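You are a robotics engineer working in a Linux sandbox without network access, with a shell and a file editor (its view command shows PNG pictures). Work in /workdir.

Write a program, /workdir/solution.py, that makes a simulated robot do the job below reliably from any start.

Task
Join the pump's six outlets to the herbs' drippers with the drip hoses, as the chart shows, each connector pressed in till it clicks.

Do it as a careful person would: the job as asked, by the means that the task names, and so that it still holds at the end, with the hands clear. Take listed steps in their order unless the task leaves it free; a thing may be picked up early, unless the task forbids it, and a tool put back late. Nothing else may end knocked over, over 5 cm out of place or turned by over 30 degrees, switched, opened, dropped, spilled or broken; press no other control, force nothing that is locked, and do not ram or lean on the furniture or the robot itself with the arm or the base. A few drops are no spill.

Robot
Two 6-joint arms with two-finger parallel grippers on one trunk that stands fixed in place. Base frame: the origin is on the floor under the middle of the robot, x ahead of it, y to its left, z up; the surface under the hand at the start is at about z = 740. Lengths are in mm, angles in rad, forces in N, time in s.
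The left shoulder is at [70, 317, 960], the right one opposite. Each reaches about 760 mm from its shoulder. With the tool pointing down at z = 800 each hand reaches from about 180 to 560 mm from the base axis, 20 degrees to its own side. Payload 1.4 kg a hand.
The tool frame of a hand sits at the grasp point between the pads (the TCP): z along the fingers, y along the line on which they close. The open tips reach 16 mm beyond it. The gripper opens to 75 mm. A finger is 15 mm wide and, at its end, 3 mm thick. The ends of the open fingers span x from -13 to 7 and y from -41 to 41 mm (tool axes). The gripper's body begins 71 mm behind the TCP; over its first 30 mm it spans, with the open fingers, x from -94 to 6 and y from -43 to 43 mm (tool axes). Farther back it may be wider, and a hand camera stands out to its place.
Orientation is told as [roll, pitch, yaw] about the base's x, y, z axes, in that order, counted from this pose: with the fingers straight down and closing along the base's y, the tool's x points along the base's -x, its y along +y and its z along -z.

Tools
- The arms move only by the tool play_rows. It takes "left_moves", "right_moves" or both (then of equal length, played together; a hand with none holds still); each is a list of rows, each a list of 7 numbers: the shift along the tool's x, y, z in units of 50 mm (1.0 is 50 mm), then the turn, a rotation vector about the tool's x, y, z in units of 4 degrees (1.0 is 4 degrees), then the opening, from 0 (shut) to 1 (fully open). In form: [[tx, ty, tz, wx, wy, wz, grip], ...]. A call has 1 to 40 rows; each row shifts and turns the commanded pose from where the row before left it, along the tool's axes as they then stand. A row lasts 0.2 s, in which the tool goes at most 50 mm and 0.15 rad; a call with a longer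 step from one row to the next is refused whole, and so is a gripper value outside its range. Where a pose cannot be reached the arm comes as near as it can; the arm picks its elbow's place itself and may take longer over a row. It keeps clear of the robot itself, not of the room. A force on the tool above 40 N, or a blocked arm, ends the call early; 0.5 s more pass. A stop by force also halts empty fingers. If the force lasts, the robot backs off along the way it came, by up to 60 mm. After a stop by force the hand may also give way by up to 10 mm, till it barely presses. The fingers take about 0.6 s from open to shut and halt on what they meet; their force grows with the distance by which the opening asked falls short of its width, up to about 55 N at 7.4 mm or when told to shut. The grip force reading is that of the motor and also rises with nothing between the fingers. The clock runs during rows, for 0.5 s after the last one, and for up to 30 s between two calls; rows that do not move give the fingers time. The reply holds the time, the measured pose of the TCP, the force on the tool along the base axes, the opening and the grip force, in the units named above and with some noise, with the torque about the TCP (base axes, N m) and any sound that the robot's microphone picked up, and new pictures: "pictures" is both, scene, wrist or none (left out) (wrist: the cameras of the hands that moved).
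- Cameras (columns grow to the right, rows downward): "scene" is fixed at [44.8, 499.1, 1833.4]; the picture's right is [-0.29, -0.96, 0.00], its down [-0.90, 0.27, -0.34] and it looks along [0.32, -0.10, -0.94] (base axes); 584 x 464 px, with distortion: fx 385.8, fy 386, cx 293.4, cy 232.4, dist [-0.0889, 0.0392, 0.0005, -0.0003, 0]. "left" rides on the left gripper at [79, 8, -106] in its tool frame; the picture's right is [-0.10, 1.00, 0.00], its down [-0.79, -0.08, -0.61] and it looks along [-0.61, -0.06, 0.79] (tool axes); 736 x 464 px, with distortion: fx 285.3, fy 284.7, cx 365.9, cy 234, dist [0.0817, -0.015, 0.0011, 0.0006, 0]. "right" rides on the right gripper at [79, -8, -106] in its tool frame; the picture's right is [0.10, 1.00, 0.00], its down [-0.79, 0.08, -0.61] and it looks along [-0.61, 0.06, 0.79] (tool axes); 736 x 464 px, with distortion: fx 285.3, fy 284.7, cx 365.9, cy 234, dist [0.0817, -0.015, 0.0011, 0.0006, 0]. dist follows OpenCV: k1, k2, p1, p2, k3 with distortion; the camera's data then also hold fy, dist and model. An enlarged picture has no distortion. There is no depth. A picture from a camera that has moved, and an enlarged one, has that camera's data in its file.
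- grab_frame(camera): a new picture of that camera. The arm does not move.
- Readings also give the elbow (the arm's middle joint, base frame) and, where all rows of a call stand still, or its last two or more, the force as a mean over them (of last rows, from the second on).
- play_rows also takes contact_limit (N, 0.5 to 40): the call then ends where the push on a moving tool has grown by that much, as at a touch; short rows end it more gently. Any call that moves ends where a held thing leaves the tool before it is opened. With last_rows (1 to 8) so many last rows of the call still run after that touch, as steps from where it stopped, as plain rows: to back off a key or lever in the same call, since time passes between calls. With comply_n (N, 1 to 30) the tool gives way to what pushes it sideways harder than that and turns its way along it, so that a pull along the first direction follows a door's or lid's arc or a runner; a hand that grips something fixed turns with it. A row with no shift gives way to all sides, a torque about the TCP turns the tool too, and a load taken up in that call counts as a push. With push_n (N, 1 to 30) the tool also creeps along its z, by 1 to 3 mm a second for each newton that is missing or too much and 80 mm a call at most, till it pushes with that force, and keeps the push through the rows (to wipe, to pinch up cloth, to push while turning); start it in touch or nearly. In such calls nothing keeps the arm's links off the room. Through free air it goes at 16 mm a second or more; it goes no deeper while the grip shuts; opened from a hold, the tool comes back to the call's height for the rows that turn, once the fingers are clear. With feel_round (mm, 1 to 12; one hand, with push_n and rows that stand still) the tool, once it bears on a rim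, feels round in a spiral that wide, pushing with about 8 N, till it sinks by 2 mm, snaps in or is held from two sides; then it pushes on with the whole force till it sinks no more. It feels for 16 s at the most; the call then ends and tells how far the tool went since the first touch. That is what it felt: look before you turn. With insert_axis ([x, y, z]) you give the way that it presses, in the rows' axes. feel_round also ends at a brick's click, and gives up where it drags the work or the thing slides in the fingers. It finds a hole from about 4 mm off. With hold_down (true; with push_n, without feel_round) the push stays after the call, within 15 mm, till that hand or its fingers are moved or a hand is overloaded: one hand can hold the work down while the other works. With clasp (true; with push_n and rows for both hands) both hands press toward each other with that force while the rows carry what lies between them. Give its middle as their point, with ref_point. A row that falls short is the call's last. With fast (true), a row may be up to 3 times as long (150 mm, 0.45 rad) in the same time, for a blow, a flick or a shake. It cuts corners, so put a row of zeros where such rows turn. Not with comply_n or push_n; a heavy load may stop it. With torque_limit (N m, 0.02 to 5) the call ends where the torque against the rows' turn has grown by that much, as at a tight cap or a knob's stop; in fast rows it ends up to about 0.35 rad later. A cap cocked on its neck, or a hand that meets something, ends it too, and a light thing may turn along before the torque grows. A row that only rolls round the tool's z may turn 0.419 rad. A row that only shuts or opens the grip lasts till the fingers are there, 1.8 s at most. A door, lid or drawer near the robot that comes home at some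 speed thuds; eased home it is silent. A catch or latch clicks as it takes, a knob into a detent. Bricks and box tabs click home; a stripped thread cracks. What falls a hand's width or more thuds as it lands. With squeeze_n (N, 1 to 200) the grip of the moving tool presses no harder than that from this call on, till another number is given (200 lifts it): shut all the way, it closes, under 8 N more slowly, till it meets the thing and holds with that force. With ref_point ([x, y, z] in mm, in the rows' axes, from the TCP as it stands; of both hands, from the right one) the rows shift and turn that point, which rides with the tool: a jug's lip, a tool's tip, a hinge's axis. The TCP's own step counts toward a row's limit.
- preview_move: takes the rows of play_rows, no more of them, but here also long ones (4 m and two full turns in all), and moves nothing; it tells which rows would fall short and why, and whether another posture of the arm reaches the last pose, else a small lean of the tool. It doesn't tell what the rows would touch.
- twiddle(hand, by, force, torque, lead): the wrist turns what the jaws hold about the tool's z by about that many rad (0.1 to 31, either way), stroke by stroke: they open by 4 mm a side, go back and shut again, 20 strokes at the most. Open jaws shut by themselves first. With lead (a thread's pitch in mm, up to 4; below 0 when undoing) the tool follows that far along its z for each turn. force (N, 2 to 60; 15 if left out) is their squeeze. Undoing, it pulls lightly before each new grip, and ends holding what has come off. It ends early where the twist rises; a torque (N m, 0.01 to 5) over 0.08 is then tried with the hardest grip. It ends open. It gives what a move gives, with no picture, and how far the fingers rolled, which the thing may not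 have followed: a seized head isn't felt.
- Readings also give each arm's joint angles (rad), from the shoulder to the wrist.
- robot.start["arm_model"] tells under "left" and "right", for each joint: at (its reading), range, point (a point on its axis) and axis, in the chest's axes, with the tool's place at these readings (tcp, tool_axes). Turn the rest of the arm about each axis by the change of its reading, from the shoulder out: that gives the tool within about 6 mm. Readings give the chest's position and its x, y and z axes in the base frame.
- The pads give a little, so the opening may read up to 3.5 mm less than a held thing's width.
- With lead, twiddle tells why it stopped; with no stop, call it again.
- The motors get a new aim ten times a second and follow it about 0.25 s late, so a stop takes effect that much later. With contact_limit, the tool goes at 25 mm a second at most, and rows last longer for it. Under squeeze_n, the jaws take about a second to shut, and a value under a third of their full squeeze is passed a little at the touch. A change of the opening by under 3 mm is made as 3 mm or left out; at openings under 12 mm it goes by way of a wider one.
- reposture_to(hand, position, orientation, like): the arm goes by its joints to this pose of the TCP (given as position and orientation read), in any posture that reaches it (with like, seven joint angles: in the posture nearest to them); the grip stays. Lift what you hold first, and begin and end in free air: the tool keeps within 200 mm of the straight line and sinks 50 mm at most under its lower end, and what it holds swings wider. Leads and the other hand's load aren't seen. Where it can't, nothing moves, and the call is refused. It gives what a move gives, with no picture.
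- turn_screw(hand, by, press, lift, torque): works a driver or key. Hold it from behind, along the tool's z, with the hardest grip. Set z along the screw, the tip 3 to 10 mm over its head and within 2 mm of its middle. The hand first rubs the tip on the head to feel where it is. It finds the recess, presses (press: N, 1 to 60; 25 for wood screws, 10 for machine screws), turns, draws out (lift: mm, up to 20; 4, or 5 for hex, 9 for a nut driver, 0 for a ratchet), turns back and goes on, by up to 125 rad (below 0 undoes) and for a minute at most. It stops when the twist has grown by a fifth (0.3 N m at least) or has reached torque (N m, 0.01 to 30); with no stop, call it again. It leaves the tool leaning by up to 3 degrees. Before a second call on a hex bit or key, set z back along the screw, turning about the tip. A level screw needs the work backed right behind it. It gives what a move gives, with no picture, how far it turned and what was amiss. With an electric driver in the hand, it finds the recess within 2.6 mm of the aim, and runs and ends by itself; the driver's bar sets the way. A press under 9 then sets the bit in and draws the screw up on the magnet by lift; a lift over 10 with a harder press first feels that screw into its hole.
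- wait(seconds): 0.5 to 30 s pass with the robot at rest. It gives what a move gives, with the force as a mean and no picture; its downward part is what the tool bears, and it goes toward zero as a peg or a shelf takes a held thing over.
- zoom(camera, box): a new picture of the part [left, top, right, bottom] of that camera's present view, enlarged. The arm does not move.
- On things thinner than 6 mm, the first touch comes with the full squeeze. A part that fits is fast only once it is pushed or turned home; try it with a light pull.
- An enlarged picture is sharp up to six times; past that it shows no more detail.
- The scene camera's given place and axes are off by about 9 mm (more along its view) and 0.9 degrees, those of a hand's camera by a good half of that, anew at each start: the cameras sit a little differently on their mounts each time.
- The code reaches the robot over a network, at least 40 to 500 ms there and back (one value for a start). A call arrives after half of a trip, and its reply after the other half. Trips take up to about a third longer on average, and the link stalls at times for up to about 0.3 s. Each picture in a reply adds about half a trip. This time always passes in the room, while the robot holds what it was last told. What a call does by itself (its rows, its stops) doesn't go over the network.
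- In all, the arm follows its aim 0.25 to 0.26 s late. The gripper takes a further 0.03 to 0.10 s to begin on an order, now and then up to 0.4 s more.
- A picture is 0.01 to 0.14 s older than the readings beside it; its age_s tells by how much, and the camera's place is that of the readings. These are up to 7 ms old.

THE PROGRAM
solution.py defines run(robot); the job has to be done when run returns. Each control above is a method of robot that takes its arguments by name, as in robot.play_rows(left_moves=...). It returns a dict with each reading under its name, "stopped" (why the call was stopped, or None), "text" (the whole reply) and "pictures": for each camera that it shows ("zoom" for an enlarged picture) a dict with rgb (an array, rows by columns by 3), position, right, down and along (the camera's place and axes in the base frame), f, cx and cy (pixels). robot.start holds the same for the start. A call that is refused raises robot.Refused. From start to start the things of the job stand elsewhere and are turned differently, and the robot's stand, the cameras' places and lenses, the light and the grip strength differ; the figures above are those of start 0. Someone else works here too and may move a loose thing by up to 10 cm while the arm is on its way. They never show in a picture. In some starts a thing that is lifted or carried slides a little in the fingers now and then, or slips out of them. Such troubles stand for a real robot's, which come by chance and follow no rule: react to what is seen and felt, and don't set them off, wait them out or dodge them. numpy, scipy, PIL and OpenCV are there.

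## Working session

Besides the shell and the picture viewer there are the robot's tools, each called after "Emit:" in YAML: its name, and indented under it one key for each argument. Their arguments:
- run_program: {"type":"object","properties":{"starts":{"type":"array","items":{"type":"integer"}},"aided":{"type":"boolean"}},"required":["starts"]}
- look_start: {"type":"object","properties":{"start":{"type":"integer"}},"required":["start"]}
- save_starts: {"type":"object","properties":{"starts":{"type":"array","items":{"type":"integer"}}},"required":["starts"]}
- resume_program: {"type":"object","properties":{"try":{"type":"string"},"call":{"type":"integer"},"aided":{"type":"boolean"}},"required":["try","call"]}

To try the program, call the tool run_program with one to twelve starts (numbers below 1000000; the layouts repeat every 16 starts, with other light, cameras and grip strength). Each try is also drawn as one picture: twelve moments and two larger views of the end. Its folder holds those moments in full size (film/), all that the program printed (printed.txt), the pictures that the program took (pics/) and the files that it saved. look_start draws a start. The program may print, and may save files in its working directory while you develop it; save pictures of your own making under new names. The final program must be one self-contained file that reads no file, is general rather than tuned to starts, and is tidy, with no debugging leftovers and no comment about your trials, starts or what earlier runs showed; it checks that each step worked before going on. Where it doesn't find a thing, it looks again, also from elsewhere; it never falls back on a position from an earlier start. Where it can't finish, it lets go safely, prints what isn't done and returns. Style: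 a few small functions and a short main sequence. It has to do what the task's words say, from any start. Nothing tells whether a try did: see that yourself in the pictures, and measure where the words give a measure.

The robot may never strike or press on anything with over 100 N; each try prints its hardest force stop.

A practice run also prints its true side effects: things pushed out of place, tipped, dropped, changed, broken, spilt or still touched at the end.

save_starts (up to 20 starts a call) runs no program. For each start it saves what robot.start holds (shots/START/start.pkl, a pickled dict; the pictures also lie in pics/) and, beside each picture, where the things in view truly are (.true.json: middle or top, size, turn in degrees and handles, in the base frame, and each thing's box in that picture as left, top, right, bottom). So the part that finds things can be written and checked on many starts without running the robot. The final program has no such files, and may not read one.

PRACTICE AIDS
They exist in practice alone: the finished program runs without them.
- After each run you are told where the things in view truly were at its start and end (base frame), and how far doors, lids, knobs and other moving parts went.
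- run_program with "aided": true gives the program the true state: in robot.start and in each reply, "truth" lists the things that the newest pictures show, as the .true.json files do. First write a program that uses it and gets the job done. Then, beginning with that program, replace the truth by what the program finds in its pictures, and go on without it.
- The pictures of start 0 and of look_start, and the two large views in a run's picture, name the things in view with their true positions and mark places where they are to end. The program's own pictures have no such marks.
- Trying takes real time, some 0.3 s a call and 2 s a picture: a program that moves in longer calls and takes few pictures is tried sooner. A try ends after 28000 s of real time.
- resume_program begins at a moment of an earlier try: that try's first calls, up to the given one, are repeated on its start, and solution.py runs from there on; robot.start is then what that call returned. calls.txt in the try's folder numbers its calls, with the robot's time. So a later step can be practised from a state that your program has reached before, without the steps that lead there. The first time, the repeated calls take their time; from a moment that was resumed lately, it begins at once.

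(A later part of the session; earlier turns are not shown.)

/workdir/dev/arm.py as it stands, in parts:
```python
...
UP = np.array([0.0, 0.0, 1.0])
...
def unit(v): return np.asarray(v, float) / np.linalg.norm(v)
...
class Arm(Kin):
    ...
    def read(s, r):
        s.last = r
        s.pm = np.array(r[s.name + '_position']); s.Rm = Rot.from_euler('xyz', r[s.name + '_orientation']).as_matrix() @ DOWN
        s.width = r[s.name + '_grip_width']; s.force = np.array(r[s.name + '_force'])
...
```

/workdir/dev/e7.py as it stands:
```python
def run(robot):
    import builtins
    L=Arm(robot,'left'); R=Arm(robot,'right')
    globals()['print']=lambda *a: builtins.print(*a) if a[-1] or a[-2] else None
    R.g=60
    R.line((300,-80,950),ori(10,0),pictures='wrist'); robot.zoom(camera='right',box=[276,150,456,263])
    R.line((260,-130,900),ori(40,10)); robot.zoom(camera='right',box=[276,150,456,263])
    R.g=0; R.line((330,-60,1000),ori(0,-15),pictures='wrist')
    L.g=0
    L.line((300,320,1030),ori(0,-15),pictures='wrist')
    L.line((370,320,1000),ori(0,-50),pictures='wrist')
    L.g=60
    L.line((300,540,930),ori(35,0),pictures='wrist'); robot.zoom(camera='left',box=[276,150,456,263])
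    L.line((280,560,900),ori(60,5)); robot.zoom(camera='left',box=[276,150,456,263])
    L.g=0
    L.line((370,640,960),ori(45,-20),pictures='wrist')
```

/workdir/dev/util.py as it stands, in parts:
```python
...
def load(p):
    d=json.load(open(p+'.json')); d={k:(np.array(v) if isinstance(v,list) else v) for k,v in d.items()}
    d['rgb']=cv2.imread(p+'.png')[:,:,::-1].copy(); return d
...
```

Emit:
run_program:
  starts: [0,1,6,7,8,9,11,12]
  aided: true

```text
start 0: the program ran to its end; ended at 15 s after 12 calls; force stops 0; side effects: none; picture: runs/009_start0/film.png
truly, at the start (base frame, mm): drip hose middle [376.0, -34.0, 743.0]; hose connector middle [292.0, -78.0, 747.0], turned 93.0 degrees; hose connector middle [281.0, -40.0, 747.0], turned -72.0 degrees; drip hose middle [314.0, 666.0, 742.0]; hose connector middle [318.0, 762.0, 747.0], turned -16.0 degrees; hose connector middle [357.0, 752.0, 747.0], turned 168.0 degrees; drip hose middle [398.0, 677.0, 742.0]; hose connector middle [402.0, 773.0, 747.0], turned -17.0 degrees; hose connector middle [441.0, 763.0, 747.0], turned 168.0 degrees; drip hose middle [505.0, 661.0, 742.0]; hose connector middle [486.0, 754.0, 747.0], turned -3.0 degrees; hose connector middle [526.0, 754.0, 747.0], turned -178.0 degrees; drip hose middle [444.0, -9.0, 743.0]; hose connector middle [356.0, 28.0, 747.0], turned 48.0 degrees; hose connector middle [379.0, 61.0, 747.0], turned -81.0 degrees; drip hose middle [515.0, -126.0, 742.0]
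truly, at the end (base frame, mm): drip hose middle [376.0, -34.0, 743.0]; hose connector middle [292.0, -78.0, 747.0], turned 93.0 degrees; hose connector middle [281.0, -40.0, 747.0], turned -72.0 degrees; drip hose middle [314.0, 666.0, 742.0]; hose connector middle [318.0, 762.0, 747.0], turned -16.0 degrees; hose connector middle [357.0, 752.0, 747.0], turned 168.0 degrees; drip hose middle [398.0, 677.0, 742.0]; hose connector middle [402.0, 773.0, 747.0], turned -17.0 degrees; hose connector middle [441.0, 763.0, 747.0], turned 168.0 degrees; drip hose middle [505.0, 661.0, 742.0]; hose connector middle [486.0, 754.0, 747.0], turned -3.0 degrees; hose connector middle [526.0, 754.0, 747.0], turned -178.0 degrees; drip hose middle [444.0, -9.0, 743.0]; hose connector middle [356.0, 28.0, 747.0], turned 48.0 degrees; hose connector middle [379.0, 61.0, 747.0], turned -81.0 degrees; drip hose middle [515.0, -126.0, 742.0]

start 1: the program ran to its end; ended at 18 s after 12 calls; force stops 0; side effects: none; picture: runs/009_start1/film.png
truly, at the start (base frame, mm): drip hose middle [499.0, -119.0, 744.0]; hose connector middle [406.0, -120.0, 748.0], turned 54.0 degrees; hose connector middle [408.0, -95.0, 747.0], turned 74.0 degrees; drip hose middle [387.0, 600.0, 742.0]; hose connector middle [377.0, 695.0, 747.0], turned -9.0 degrees; hose connector middle [417.0, 691.0, 747.0], turned 176.0 degrees; drip hose middle [476.0, 627.0, 742.0]; hose connector middle [455.0, 720.0, 747.0], turned -1.0 degrees; hose connector middle [495.0, 721.0, 747.0], turned -177.0 degrees; drip hose middle [570.0, 619.0, 742.0]; hose connector middle [540.0, 709.0, 747.0], turned 4.0 degrees; hose connector middle [580.0, 714.0, 747.0], turned -171.0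 degrees; drip hose middle [520.0, -33.0, 742.0]; hose connector middle [425.0, -45.0, 747.0], turned 83.0 degrees; hose connector middle [429.0, -5.0, 747.0], turned -93.0 degrees; drip hose middle [440.0, -155.0, 743.0]
truly, at the end (base frame, mm): drip hose middle [499.0, -119.0, 744.0]; hose connector middle [406.0, -120.0, 748.0], turned 54.0 degrees; hose connector middle [408.0, -95.0, 747.0], turned 74.0 degrees; drip hose middle [387.0, 600.0, 742.0]; hose connector middle [377.0, 695.0, 747.0], turned -9.0 degrees; hose connector middle [417.0, 691.0, 747.0], turned 176.0 degrees; drip hose middle [476.0, 627.0, 742.0]; hose connector middle [455.0, 720.0, 747.0], turned -1.0 degrees; hose connector middle [495.0, 721.0, 747.0], turned -177.0 degrees; drip hose middle [570.0, 619.0, 742.0]; hose connector middle [540.0, 709.0, 747.0], turned 4.0 degrees; hose connector middle [580.0, 714.0, 747.0], turned -171.0 degrees; drip hose middle [520.0, -33.0, 742.0]; hose connector middle [425.0, -45.0, 747.0], turned 83.0 degrees; hose connector middle [429.0, -5.0, 747.0], turned -93.0 degrees; drip hose middle [440.0, -155.0, 743.0]
r t 1.3 cmd [300. -80. 950.] err [-1.9 -0.9 -0.7] [-0.1 -0.  -0.1] F [-2.  -0.9 -0.7] w 60.2  ['head pan, tilt: [0.4, 1.033]']
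r t 3.6 cmd [ 260. -130.  900.] err [-0.5  0.1 -0.6] [-0.   0.  -0.2] F [ 0.9  0.3 -0.7] w 60.2  ['head pan, tilt: [0.4, 1.033]']
r t 6.2 cmd [ 330.  -60. 1000.] err [ 0.1 -1.2 -0.1] [0.3 0.1 0.2] F [-1.6 -1.4 -1.8] w 0.0  ['head pan, tilt: [0.4, 1.033]']
l t 8.9 cmd [ 300.  320. 1030.] err [ 0.1  0.6 -2.2] [-0.2 -0.1 -0.3] F [-2.5  0.6 -1.4] w 0.0  ['head pan, tilt: [0.4, 1.033]']
l t 11.0 cmd [ 370.  320. 1000.] err [1.5 1.5 0.3] [ 0.3  0.3 -0.1] F [0.8 0.1 1.7] w 0.0  ['head pan, tilt: [0.4, 1.033]']
l t 13.7 cmd [300. 540. 930.] err [-2.5  3.6  1.3] [-0.1 -0.3  0. ] F [-1.7 -1.7 -0.7] w 60.2  ['head pan, tilt: [0.4, 1.033]']
l t 15.8 cmd [280. 560. 900.] err [-1.   0.1  1.9] [ 0.2  0.2 -0.2] F [ 0.4 -0.1 -0.1] w 60.2  ['head pan, tilt: [0.4, 1.033]']
l t 17.9 cmd [370. 640. 960.] err [-0.5  2.2 -2.6] [-0.1  0.4  0.4] F [-2.8 -3.3 -1.4] w 0.0  ['head pan, tilt: [0.4, 1.033]']

start 6: the program ran to its end; ended at 21 s after 12 calls; force stops 0; side effects: none; picture: runs/009_start6/film.png
truly, at the start (base frame, mm): drip hose middle [323.0, -15.0, 742.0]; hose connector middle [240.0, -62.0, 747.0], turned 105.0 degrees; hose connector middle [228.0, -24.0, 747.0], turned -70.0 degrees; drip hose middle [303.0, 720.0, 742.0]; hose connector middle [278.0, 812.0, 747.0], turned 1.0 degrees; hose connector middle [318.0, 814.0, 747.0], turned -174.0 degrees; drip hose middle [382.0, 723.0, 743.0]; hose connector middle [358.0, 815.0, 747.0], turned -1.0 degrees; hose connector middle [398.0, 817.0, 747.0], turned -168.0 degrees; drip hose middle [436.0, 726.0, 743.0]; hose connector middle [442.0, 821.0, 747.0], turned 163.0 degrees; hose connector middle [480.0, 810.0, 747.0], turned 168.0 degrees; drip hose middle [460.0, 132.0, 742.0];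 hose connector middle [379.0, 82.0, 747.0], turned 107.0 degrees; hose connector middle [365.0, 120.0, 747.0], turned -68.0 degrees; drip hose middle [412.0, -69.0, 742.0]
truly, at the end (base frame, mm): drip hose middle [323.0, -15.0, 742.0]; hose connector middle [240.0, -62.0, 747.0], turned 105.0 degrees; drip hose middle [303.0, 720.0, 742.0]; hose connector middle [278.0, 812.0, 747.0], turned 1.0 degrees; hose connector middle [318.0, 814.0, 747.0], turned -174.0 degrees; drip hose middle [382.0, 723.0, 743.0]; hose connector middle [358.0, 815.0, 747.0], turned -1.0 degrees; hose connector middle [398.0, 817.0, 747.0], turned -168.0 degrees; drip hose middle [436.0, 726.0, 743.0]; hose connector middle [442.0, 821.0, 747.0], turned 163.0 degrees; hose connector middle [480.0, 810.0, 747.0], turned 168.0 degrees; drip hose middle [460.0, 132.0, 742.0]; hose connector middle [379.0, 82.0, 747.0], turned 107.0 degrees; hose connector middle [365.0, 120.0, 747.0], turned -68.0 degrees; drip hose middle [412.0, -69.0, 742.0]; hose connector middle [321.0, -98.0, 747.0], turned 94.0 degrees

start 7: the program ran to its end; ended at 17 s after 12 calls; force stops 0; side effects: none; picture: runs/009_start7/film.png
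truly, at the start (base frame, mm): drip hose middle [402.0, -15.0, 742.0]; hose connector middle [308.0, -35.0, 747.0], turned 88.0 degrees; hose connector middle [308.0, 5.0, 747.0], turned -88.0 degrees; drip hose middle [254.0, 717.0, 742.0]; hose connector middle [270.0, 811.0, 747.0], turned -24.0 degrees; hose connector middle [307.0, 797.0, 747.0], turned 161.0 degrees; drip hose middle [365.0, 719.0, 742.0]; hose connector middle [352.0, 813.0, 747.0], turned -6.0 degrees; hose connector middle [392.0, 811.0, 747.0], turned 178.0 degrees; drip hose middle [446.0, 713.0, 742.0]; hose connector middle [430.0, 807.0, 747.0], turned -5.0 degrees; hose connector middle [471.0, 805.0, 747.0], turned -180.0 degrees; drip hose middle [322.0, 48.0, 742.0]; hose connector middle [230.0, 21.0, 747.0], turned 93.0 degrees; hose connector middle [227.0, 61.0, 747.0], turned -83.0 degrees; drip hose middle [466.0, -83.0, 742.0]
truly, at the end (base frame, mm): drip hose middle [402.0, -15.0, 742.0]; hose connector middle [308.0, -35.0, 747.0], turned 88.0 degrees; hose connector middle [308.0, 5.0, 747.0], turned -88.0 degrees; drip hose middle [254.0, 717.0, 742.0]; hose connector middle [270.0, 811.0, 747.0], turned -24.0 degrees; hose connector middle [307.0, 797.0, 747.0], turned 161.0 degrees; drip hose middle [365.0, 719.0, 742.0]; hose connector middle [352.0, 813.0, 747.0], turned -6.0 degrees; hose connector middle [392.0, 811.0, 747.0], turned 178.0 degrees; drip hose middle [446.0, 713.0, 742.0]; hose connector middle [430.0, 807.0, 747.0], turned -5.0 degrees; hose connector middle [471.0, 805.0, 747.0], turned -180.0 degrees; drip hose middle [322.0, 48.0, 742.0]; drip hose middle [466.0, -83.0, 742.0]; hose connector middle [372.0, -100.0, 747.0], turned 86.0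 degrees; hose connector middle [373.0, -60.0, 747.0], turned -89.0 degrees

start 8: the program ran to its end; ended at 15 s after 12 calls; force stops 0; side effects: none; picture: runs/009_start8/film.png
truly, at the start (base frame, mm): drip hose middle [355.0, -112.0, 742.0]; hose connector middle [263.0, -88.0, 747.0], turned 62.0 degrees; hose connector middle [281.0, -52.0, 747.0], turned -115.0 degrees; drip hose middle [295.0, 661.0, 742.0]; hose connector middle [315.0, 755.0, 747.0], turned -27.0 degrees; hose connector middle [352.0, 738.0, 747.0], turned 158.0 degrees; drip hose middle [419.0, 673.0, 742.0]; hose connector middle [403.0, 768.0, 747.0], turned -5.0 degrees; hose connector middle [443.0, 766.0, 747.0], turned -180.0 degrees; drip hose middle [510.0, 678.0, 742.0]; hose connector middle [482.0, 770.0, 747.0], turned 2.0 degrees; hose connector middle [522.0, 773.0, 747.0], turned -173.0 degrees; drip hose middle [500.0, 23.0, 742.0]; hose connector middle [414.0, -19.0, 747.0], turned 101.0 degrees; hose connector middle [405.0, 20.0, 747.0], turned -74.0 degrees; drip hose middle [431.0, -120.0, 744.0]
truly, at the end (base frame, mm): drip hose middle [355.0, -112.0, 742.0]; hose connector middle [263.0, -88.0, 747.0], turned 62.0 degrees; hose connector middle [281.0, -52.0, 747.0], turned -115.0 degrees; drip hose middle [295.0, 661.0, 742.0]; hose connector middle [315.0, 755.0, 747.0], turned -27.0 degrees; hose connector middle [352.0, 738.0, 747.0], turned 158.0 degrees; drip hose middle [419.0, 673.0, 742.0]; hose connector middle [403.0, 768.0, 747.0], turned -5.0 degrees; hose connector middle [443.0, 766.0, 747.0], turned -180.0 degrees; drip hose middle [510.0, 678.0, 742.0]; hose connector middle [482.0, 770.0, 747.0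], turned 2.0 degrees; hose connector middle [522.0, 773.0, 747.0], turned -173.0 degrees; drip hose middle [500.0, 23.0, 742.0]; hose connector middle [414.0, -19.0, 747.0], turned 101.0 degrees; hose connector middle [405.0, 20.0, 747.0], turned -74.0 degrees; drip hose middle [431.0, -120.0, 744.0]

start 9: the program ran to its end; ended at 21 s after 12 calls; force stops 0; side effects: none; picture: runs/009_start9/film.png
truly, at the start (base frame, mm): drip hose middle [402.0, -16.0, 742.0]; hose connector middle [308.0, -35.0, 747.0], turned 87.0 degrees; hose connector middle [308.0, 5.0, 747.0], turned -88.0 degrees; drip hose middle [289.0, 717.0, 742.0]; hose connector middle [265.0, 809.0, 747.0], turned 0.0 degrees; hose connector middle [305.0, 811.0, 747.0], turned -175.0 degrees; drip hose middle [351.0, 725.0, 742.0]; hose connector middle [340.0, 820.0, 747.0], turned -8.0 degrees; hose connector middle [380.0, 816.0, 747.0], turned 177.0 degrees; drip hose middle [448.0, 715.0, 742.0]; hose connector middle [430.0, 809.0, 747.0], turned -3.0 degrees; hose connector middle [470.0, 808.0, 747.0], turned -179.0 degrees; drip hose middle [456.0, 39.0, 742.0]; hose connector middle [363.0, 61.0, 747.0], turned 63.0 degrees; hose connector middle [380.0, 97.0, 747.0], turned -113.0 degrees; drip hose middle [319.0, -90.0, 742.0]
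truly, at the end (base frame, mm): drip hose middle [402.0, -16.0, 742.0]; hose connector middle [308.0, -35.0, 747.0], turned 87.0 degrees; hose connector middle [308.0, 5.0, 747.0], turned -88.0 degrees; drip hose middle [289.0, 717.0, 742.0]; hose connector middle [265.0, 809.0, 747.0], turned 0.0 degrees; hose connector middle [305.0, 811.0, 747.0], turned -175.0 degrees; drip hose middle [351.0, 725.0, 742.0]; hose connector middle [340.0, 820.0, 747.0], turned -8.0 degrees; hose connector middle [380.0, 816.0, 747.0], turned 177.0 degrees; drip hose middle [448.0, 715.0, 742.0]; hose connector middle [430.0, 809.0, 747.0], turned -3.0 degrees; hose connector middle [470.0, 808.0, 747.0], turned -179.0 degrees; drip hose middle [456.0, 39.0, 742.0]; hose connector middle [363.0, 61.0, 747.0], turned 63.0 degrees; hose connector middle [380.0, 97.0, 747.0], turned -113.0 degrees; drip hose middle [319.0, -90.0, 742.0]

start 11: the program ran to its end; ended at 22 s after 12 calls; force stops 0; side effects: none; picture: runs/009_start11/film.png
truly, at the start (base frame, mm): drip hose middle [529.0, -53.0, 743.0]; hose connector middle [472.0, -135.0, 747.0], turned 126.0 degrees; hose connector middle [435.0, -80.0, 751.0], turned -87.0 degrees; drip hose middle [290.0, 665.0, 742.0]; hose connector middle [312.0, 757.0, 747.0], turned -28.0 degrees; hose connector middle [348.0, 740.0, 747.0], turned 157.0 degrees; drip hose middle [414.0, 649.0, 742.0]; hose connector middle [400.0, 743.0, 747.0], turned -6.0 degrees; hose connector middle [440.0, 741.0, 747.0], turned 179.0 degrees; drip hose middle [499.0, 664.0, 742.0]; hose connector middle [473.0, 756.0, 747.0], turned 1.0 degrees; hose connector middle [513.0, 759.0, 747.0], turned -174.0 degrees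; drip hose middle [492.0, 50.0, 742.0]; hose connector middle [407.0, 6.0, 747.0], turned 104.0 degrees; hose connector middle [396.0, 44.0, 747.0], turned -72.0 degrees; drip hose middle [403.0, -71.0, 743.0]
truly, at the end (base frame, mm): drip hose middle [529.0, -53.0, 743.0]; hose connector middle [472.0, -135.0, 747.0], turned 126.0 degrees; hose connector middle [435.0, -80.0, 751.0], turned -87.0 degrees; drip hose middle [290.0, 665.0, 742.0]; hose connector middle [312.0, 757.0, 747.0], turned -28.0 degrees; hose connector middle [348.0, 740.0, 747.0], turned 157.0 degrees; drip hose middle [414.0, 649.0, 742.0]; hose connector middle [400.0, 743.0, 747.0], turned -6.0 degrees; hose connector middle [440.0, 741.0, 747.0], turned 179.0 degrees; drip hose middle [499.0, 664.0, 742.0]; hose connector middle [473.0, 756.0, 747.0], turned 1.0 degrees; hose connector middle [513.0, 759.0, 747.0], turned -174.0 degrees; drip hose middle [492.0, 50.0, 742.0]; hose connector middle [407.0, 6.0, 747.0], turned 104.0 degrees; hose connector middle [396.0, 44.0, 747.0], turned -72.0 degrees; drip hose middle [403.0, -71.0, 743.0]

start 12: the program ran to its end; ended at 17 s after 12 calls; force stops 0; side effects: none; picture: runs/009_start12/film.png
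truly, at the start (base frame, mm): drip hose middle [502.0, -115.0, 742.0]; hose connector middle [408.0, -135.0, 747.0], turned 88.0 degrees; hose connector middle [408.0, -95.0, 747.0], turned -88.0 degrees; drip hose middle [388.0, 601.0, 742.0]; hose connector middle [377.0, 696.0, 747.0], turned -8.0 degrees; hose connector middle [417.0, 692.0, 747.0], turned 177.0 degrees; drip hose middle [467.0, 625.0, 742.0]; hose connector middle [458.0, 720.0, 747.0], turned -9.0 degrees; hose connector middle [498.0, 715.0, 747.0], turned 176.0 degrees; drip hose middle [548.0, 613.0, 742.0]; hose connector middle [528.0, 706.0, 747.0], turned -2.0 degrees; hose connector middle [568.0, 706.0, 747.0], turned -178.0 degrees; drip hose middle [545.0, 17.0, 742.0]; hose connector middle [452.0, -6.0, 747.0], turned 90.0 degrees; hose connector middle [451.0, 34.0, 747.0], turned -86.0 degrees; drip hose middle [502.0, -183.0, 742.0]
truly, at the end (base frame, mm): drip hose middle [502.0, -115.0, 742.0]; hose connector middle [408.0, -135.0, 747.0], turned 88.0 degrees; hose connector middle [408.0, -95.0, 747.0], turned -88.0 degrees; drip hose middle [388.0, 601.0, 742.0]; hose connector middle [377.0, 696.0, 747.0], turned -8.0 degrees; hose connector middle [417.0, 692.0, 747.0], turned 177.0 degrees; drip hose middle [467.0, 625.0, 742.0]; hose connector middle [458.0, 720.0, 747.0], turned -9.0 degrees; hose connector middle [498.0, 715.0, 747.0], turned 176.0 degrees; drip hose middle [548.0, 613.0, 742.0]; hose connector middle [528.0, 706.0, 747.0], turned -2.0 degrees; hose connector middle [568.0, 706.0, 747.0], turned -178.0 degrees; drip hose middle [545.0, 17.0, 742.0]; hose connector middle [452.0, -6.0, 747.0], turned 90.0 degrees; hose connector middle [451.0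, 34.0, 747.0], turned -86.0 degrees; drip hose middle [502.0, -183.0, 742.0]
```

```bash
cd /workdir; ls runs; ls runs/*start12/pics/*.png | tr '\n' ' '
```

```text
002_start3
003_start3
004_start3
005_start3
006_start3
007_start3
008_start3
009_start0
009_start1
009_start11
009_start12
009_start6
009_start7
009_start8
009_start9
runs/009_start12/pics/000_left.png runs/009_start12/pics/000_right.png runs/009_start12/pics/000_scene.png runs/009_start12/pics/001_right.png runs/009_start12/pics/002_zoom.png runs/009_start12/pics/004_zoom.png runs/009_start12/pics/005_right.png runs/009_start12/pics/007_left.png runs/009_start12/pics/008_left.png runs/009_start12/pics/009_left.png runs/009_start12/pics/011_zoom.png runs/009_start12/pics/013_zoom.png runs/009_start12/pics/014_left.png 
```

```bash
cd /workdir
python3 - <<'E'
import glob,cv2,numpy as np
rows=[]
for s in (0,1,6,7,8,9,11,12):
    L=sorted(glob.glob(f'runs/009_start{s}/pics/*left.png')); R=sorted(glob.glob(f'runs/009_start{s}/pics/*right.png'))
    rows.append(np.hstack([cv2.imread(f)[:230,a:b] for f,a,b in ((L[1],150,620),(L[2],130,640),(R[2],160,600),(L[4],160,520))]))
cv2.imwrite('tmp/a.jpg',np.vstack(rows))
E
```

```text
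(no output)
```

View /workdir/tmp/a.jpg

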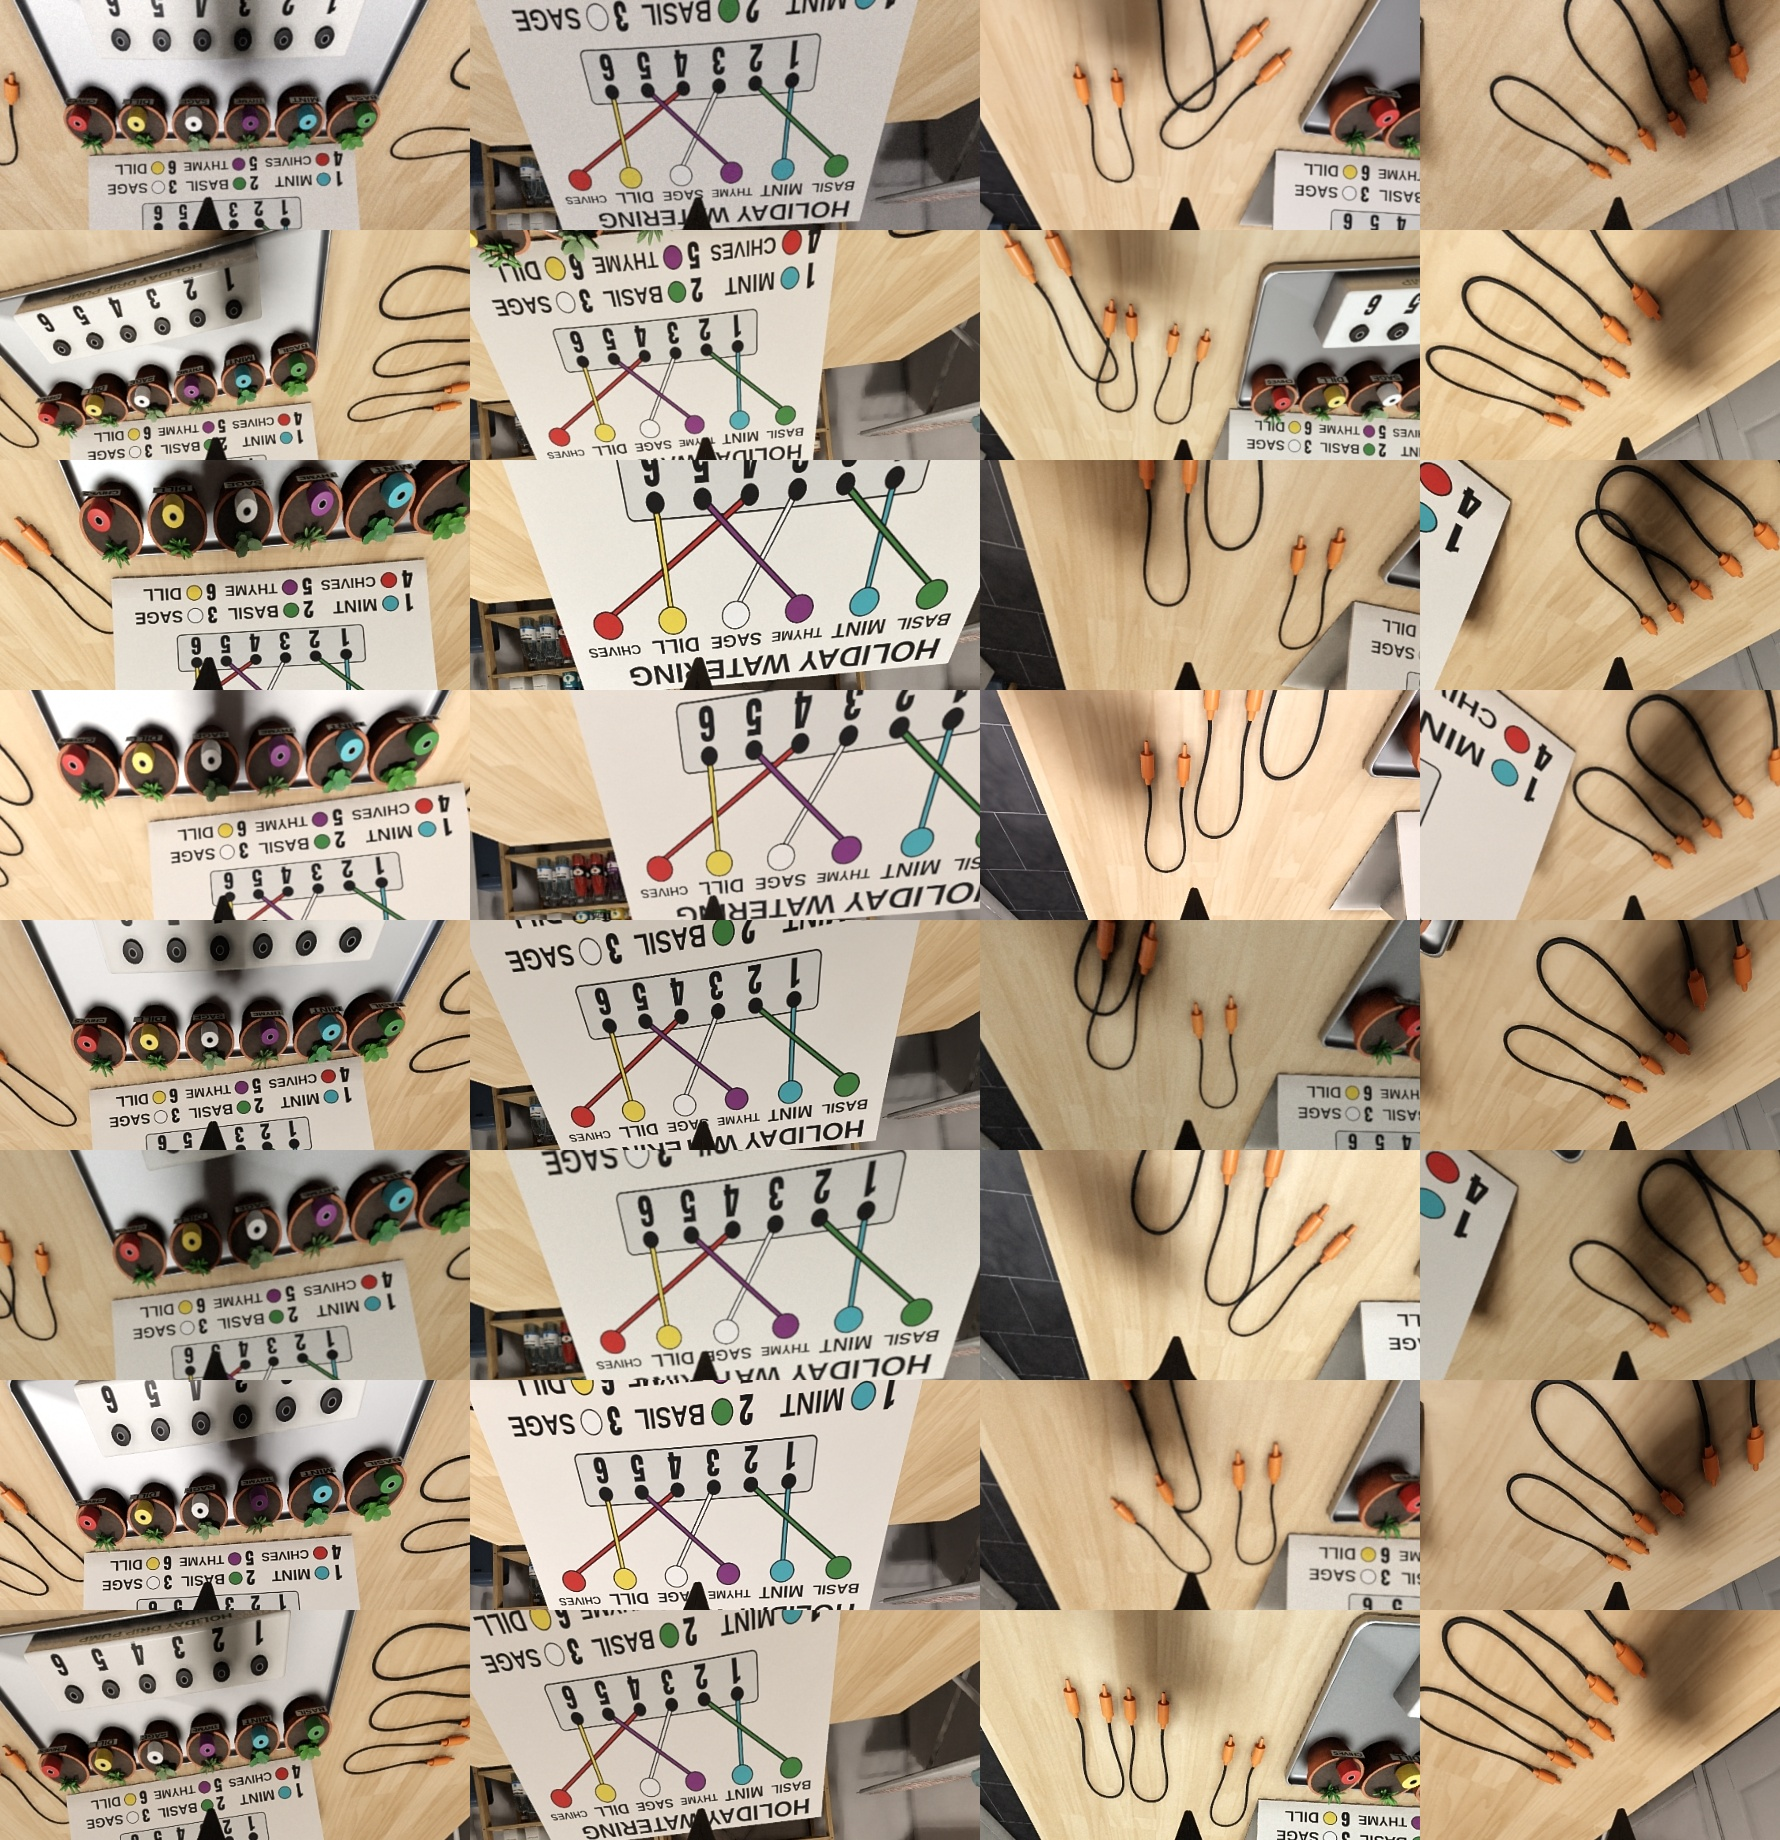

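```bash
cd /workdir
cat > dev/vis.py <<'E'


class View:
    """A picture with its camera's place."""

    def __init__(s, pic, shift=0.0):
        s.rgb = np.ascontiguousarray(pic['rgb'], dtype=np.float32)
        s.pos = np.array(pic['position'], float) + shift
        s.R = Rot.from_matrix(np.array([pic['right'], pic['down'], pic['along']]).T).as_matrix()
        s.f = np.array([pic['f'], pic.get('fy', pic['f'])])
        s.c = np.array([pic['cx'], pic['cy']])
        s.dist = np.array(pic.get('dist', np.zeros(5)), float)

    def project(s, P):
        X = (np.asarray(P, float) - s.pos) @ s.R
        xy = np.clip(X[..., :2] / np.maximum(X[..., 2:], 1e-3), -50, 50)
        x, y = xy[..., 0], xy[..., 1]
        k1, k2, p1, p2 = s.dist[:4]
        rr = np.minimum(x * x + y * y, 3.0)
        k = 1 + k1 * rr + k2 * rr * rr + 2 * (p1 * y + p2 * x)
        return np.stack([x * k + p2 * rr, y * k + p1 * rr], -1) * s.f + s.c

    def rays(s, uv):
        xy = ((np.asarray(uv, float) - s.c) / s.f).reshape(-1, 1, 2)
        xy = cv2.undistortPoints(xy, np.eye(3), s.dist).reshape(-1, 2)
        d = np.c_[xy, np.ones(len(xy))] @ s.R.T
        return d / np.linalg.norm(d, axis=1, keepdims=True)

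    def sample(s, P, image=None, outside=0.0):
        uv = s.project(P).astype(np.float32)
        return cv2.remap(s.rgb if image is None else image, uv[..., 0], uv[..., 1], cv2.INTER_LINEAR, borderValue=(outside,) * 3)


def blur(image, sigma):
    return cv2.GaussianBlur(np.float32(image), (0, 0), sigma)


def plane(origin, u, v, us, vs):
    """Grid of points: rows go along u, columns along v."""
    return np.asarray(origin, float) + np.multiply.outer(us, u)[:, None] + np.multiply.outer(vs, v)[None]


def find_socket(view, P, up, outlet, reach, hidden=None):
    """Middle of the socket's mouth near P, in the plane through P, and how well it matches."""
    away = P - view.pos
    pixel = np.linalg.norm(away) / view.f[0]
    step = max(0.12, pixel / 3)
    v = unit(np.cross(up, away)); u = np.cross(v, up)
    n, m = int(6.5 / step), int(reach / step)
    span = np.arange(-n - m, n + m + 1) * step
    grid = plane(P, u, v, span, span)
    patch = np.log(view.sample(grid).mean(2) + 12)
    r = np.hypot(*np.mgrid[-n:n + 1, -n:n + 1]) * step
    model = blur(np.where(r < HOLE, 0, np.where(r < HOLE + 0.6, 1, 0.1 if outlet else 0.75)), 0.8 * pixel / step)
    seen = np.ones_like(patch) if hidden is None else 1 - view.sample(grid, np.float32(hidden))
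    disc = np.float32(r < 6.5)
    def total(a, b): return cv2.matchTemplate(seen * a, disc * b, cv2.TM_CCORR).astype(float)
    patch -= patch.mean()
    count = total(1, 1) + 1e-3
    sp, sm = total(patch, 1), total(1, model)
    spread = (total(patch * patch, 1) - sp * sp / count + 1e-3 * count) * (total(1, model * model) - sm * sm / count)
    score = (total(patch, model) - sp * sm / count) / np.sqrt(np.maximum(spread, 1e-6)) * np.minimum(1, 1.6 * count / disc.sum())
    i, j = np.unravel_index(score[1:-1, 1:-1].argmax(), (2 * m - 1,) * 2)
    def peak(a): return np.clip((a[0] - a[2]) / min(2 * (a[0] + a[2] - 2 * a[1]), -1e-9), -1, 1)
    du, dv = i + 1 - m + peak(score[i:i + 3, j + 1]), j + 1 - m + peak(score[i + 1, j:j + 3])
    return P + step * (du * u + dv * v), score[i + 1, j + 1]
HOLE = 2.7
E
cat > dev/t1.py <<'E'
import glob,json
exec(open('/workdir/dev/arm.py').read()); exec(open('/workdir/dev/vis.py').read())
from util import load,save
np.set_printoptions(precision=2,suppress=True,linewidth=170)
for f in sorted(glob.glob('/workdir/runs/008_start3/pics/*zoom.png'))[3:]:
    v=View(load(f[:-4])); P,s=find_socket(v,np.array([350,343,796.5]),UP,True,14); print(P,round(s,2))
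r=np.arange(0,10,.15); A=np.linspace(-2.2,1.5,60)
g=v.sample(P+r[:,None,None]*np.stack([np.cos(A),np.sin(A),0*A],-1)).mean((1,2)); print(' '.join(f'{a:.2f}:{b:.0f}' for a,b in zip(r,g) if 2.2<a<4 or a>7.4))
E
python3 dev/t1.py
```

```text
[347.75 342.46 796.5 ] 0.65
[347.99 341.06 796.5 ] 0.65
[347.62 341.61 796.5 ] 0.65
[347.9  340.85 796.5 ] 0.66
[347.65 341.99 796.5 ] 0.66
[347.98 341.42 796.5 ] 0.66
[347.32 341.46 796.5 ] 0.64
[347.61 341.82 796.5 ] 0.66
2.25:6 2.40:6 2.55:6 2.70:7 2.85:24 3.00:58 3.15:74 3.30:76 3.45:69 3.60:44 3.75:18 3.90:10 7.50:14 7.65:28 7.80:40 7.95:47 8.10:54 8.25:60 8.40:67 8.55:72 8.70:76 8.85:82 9.00:86 9.15:90 9.30:91 9.45:91 9.60:92 9.75:92 9.90:92
```

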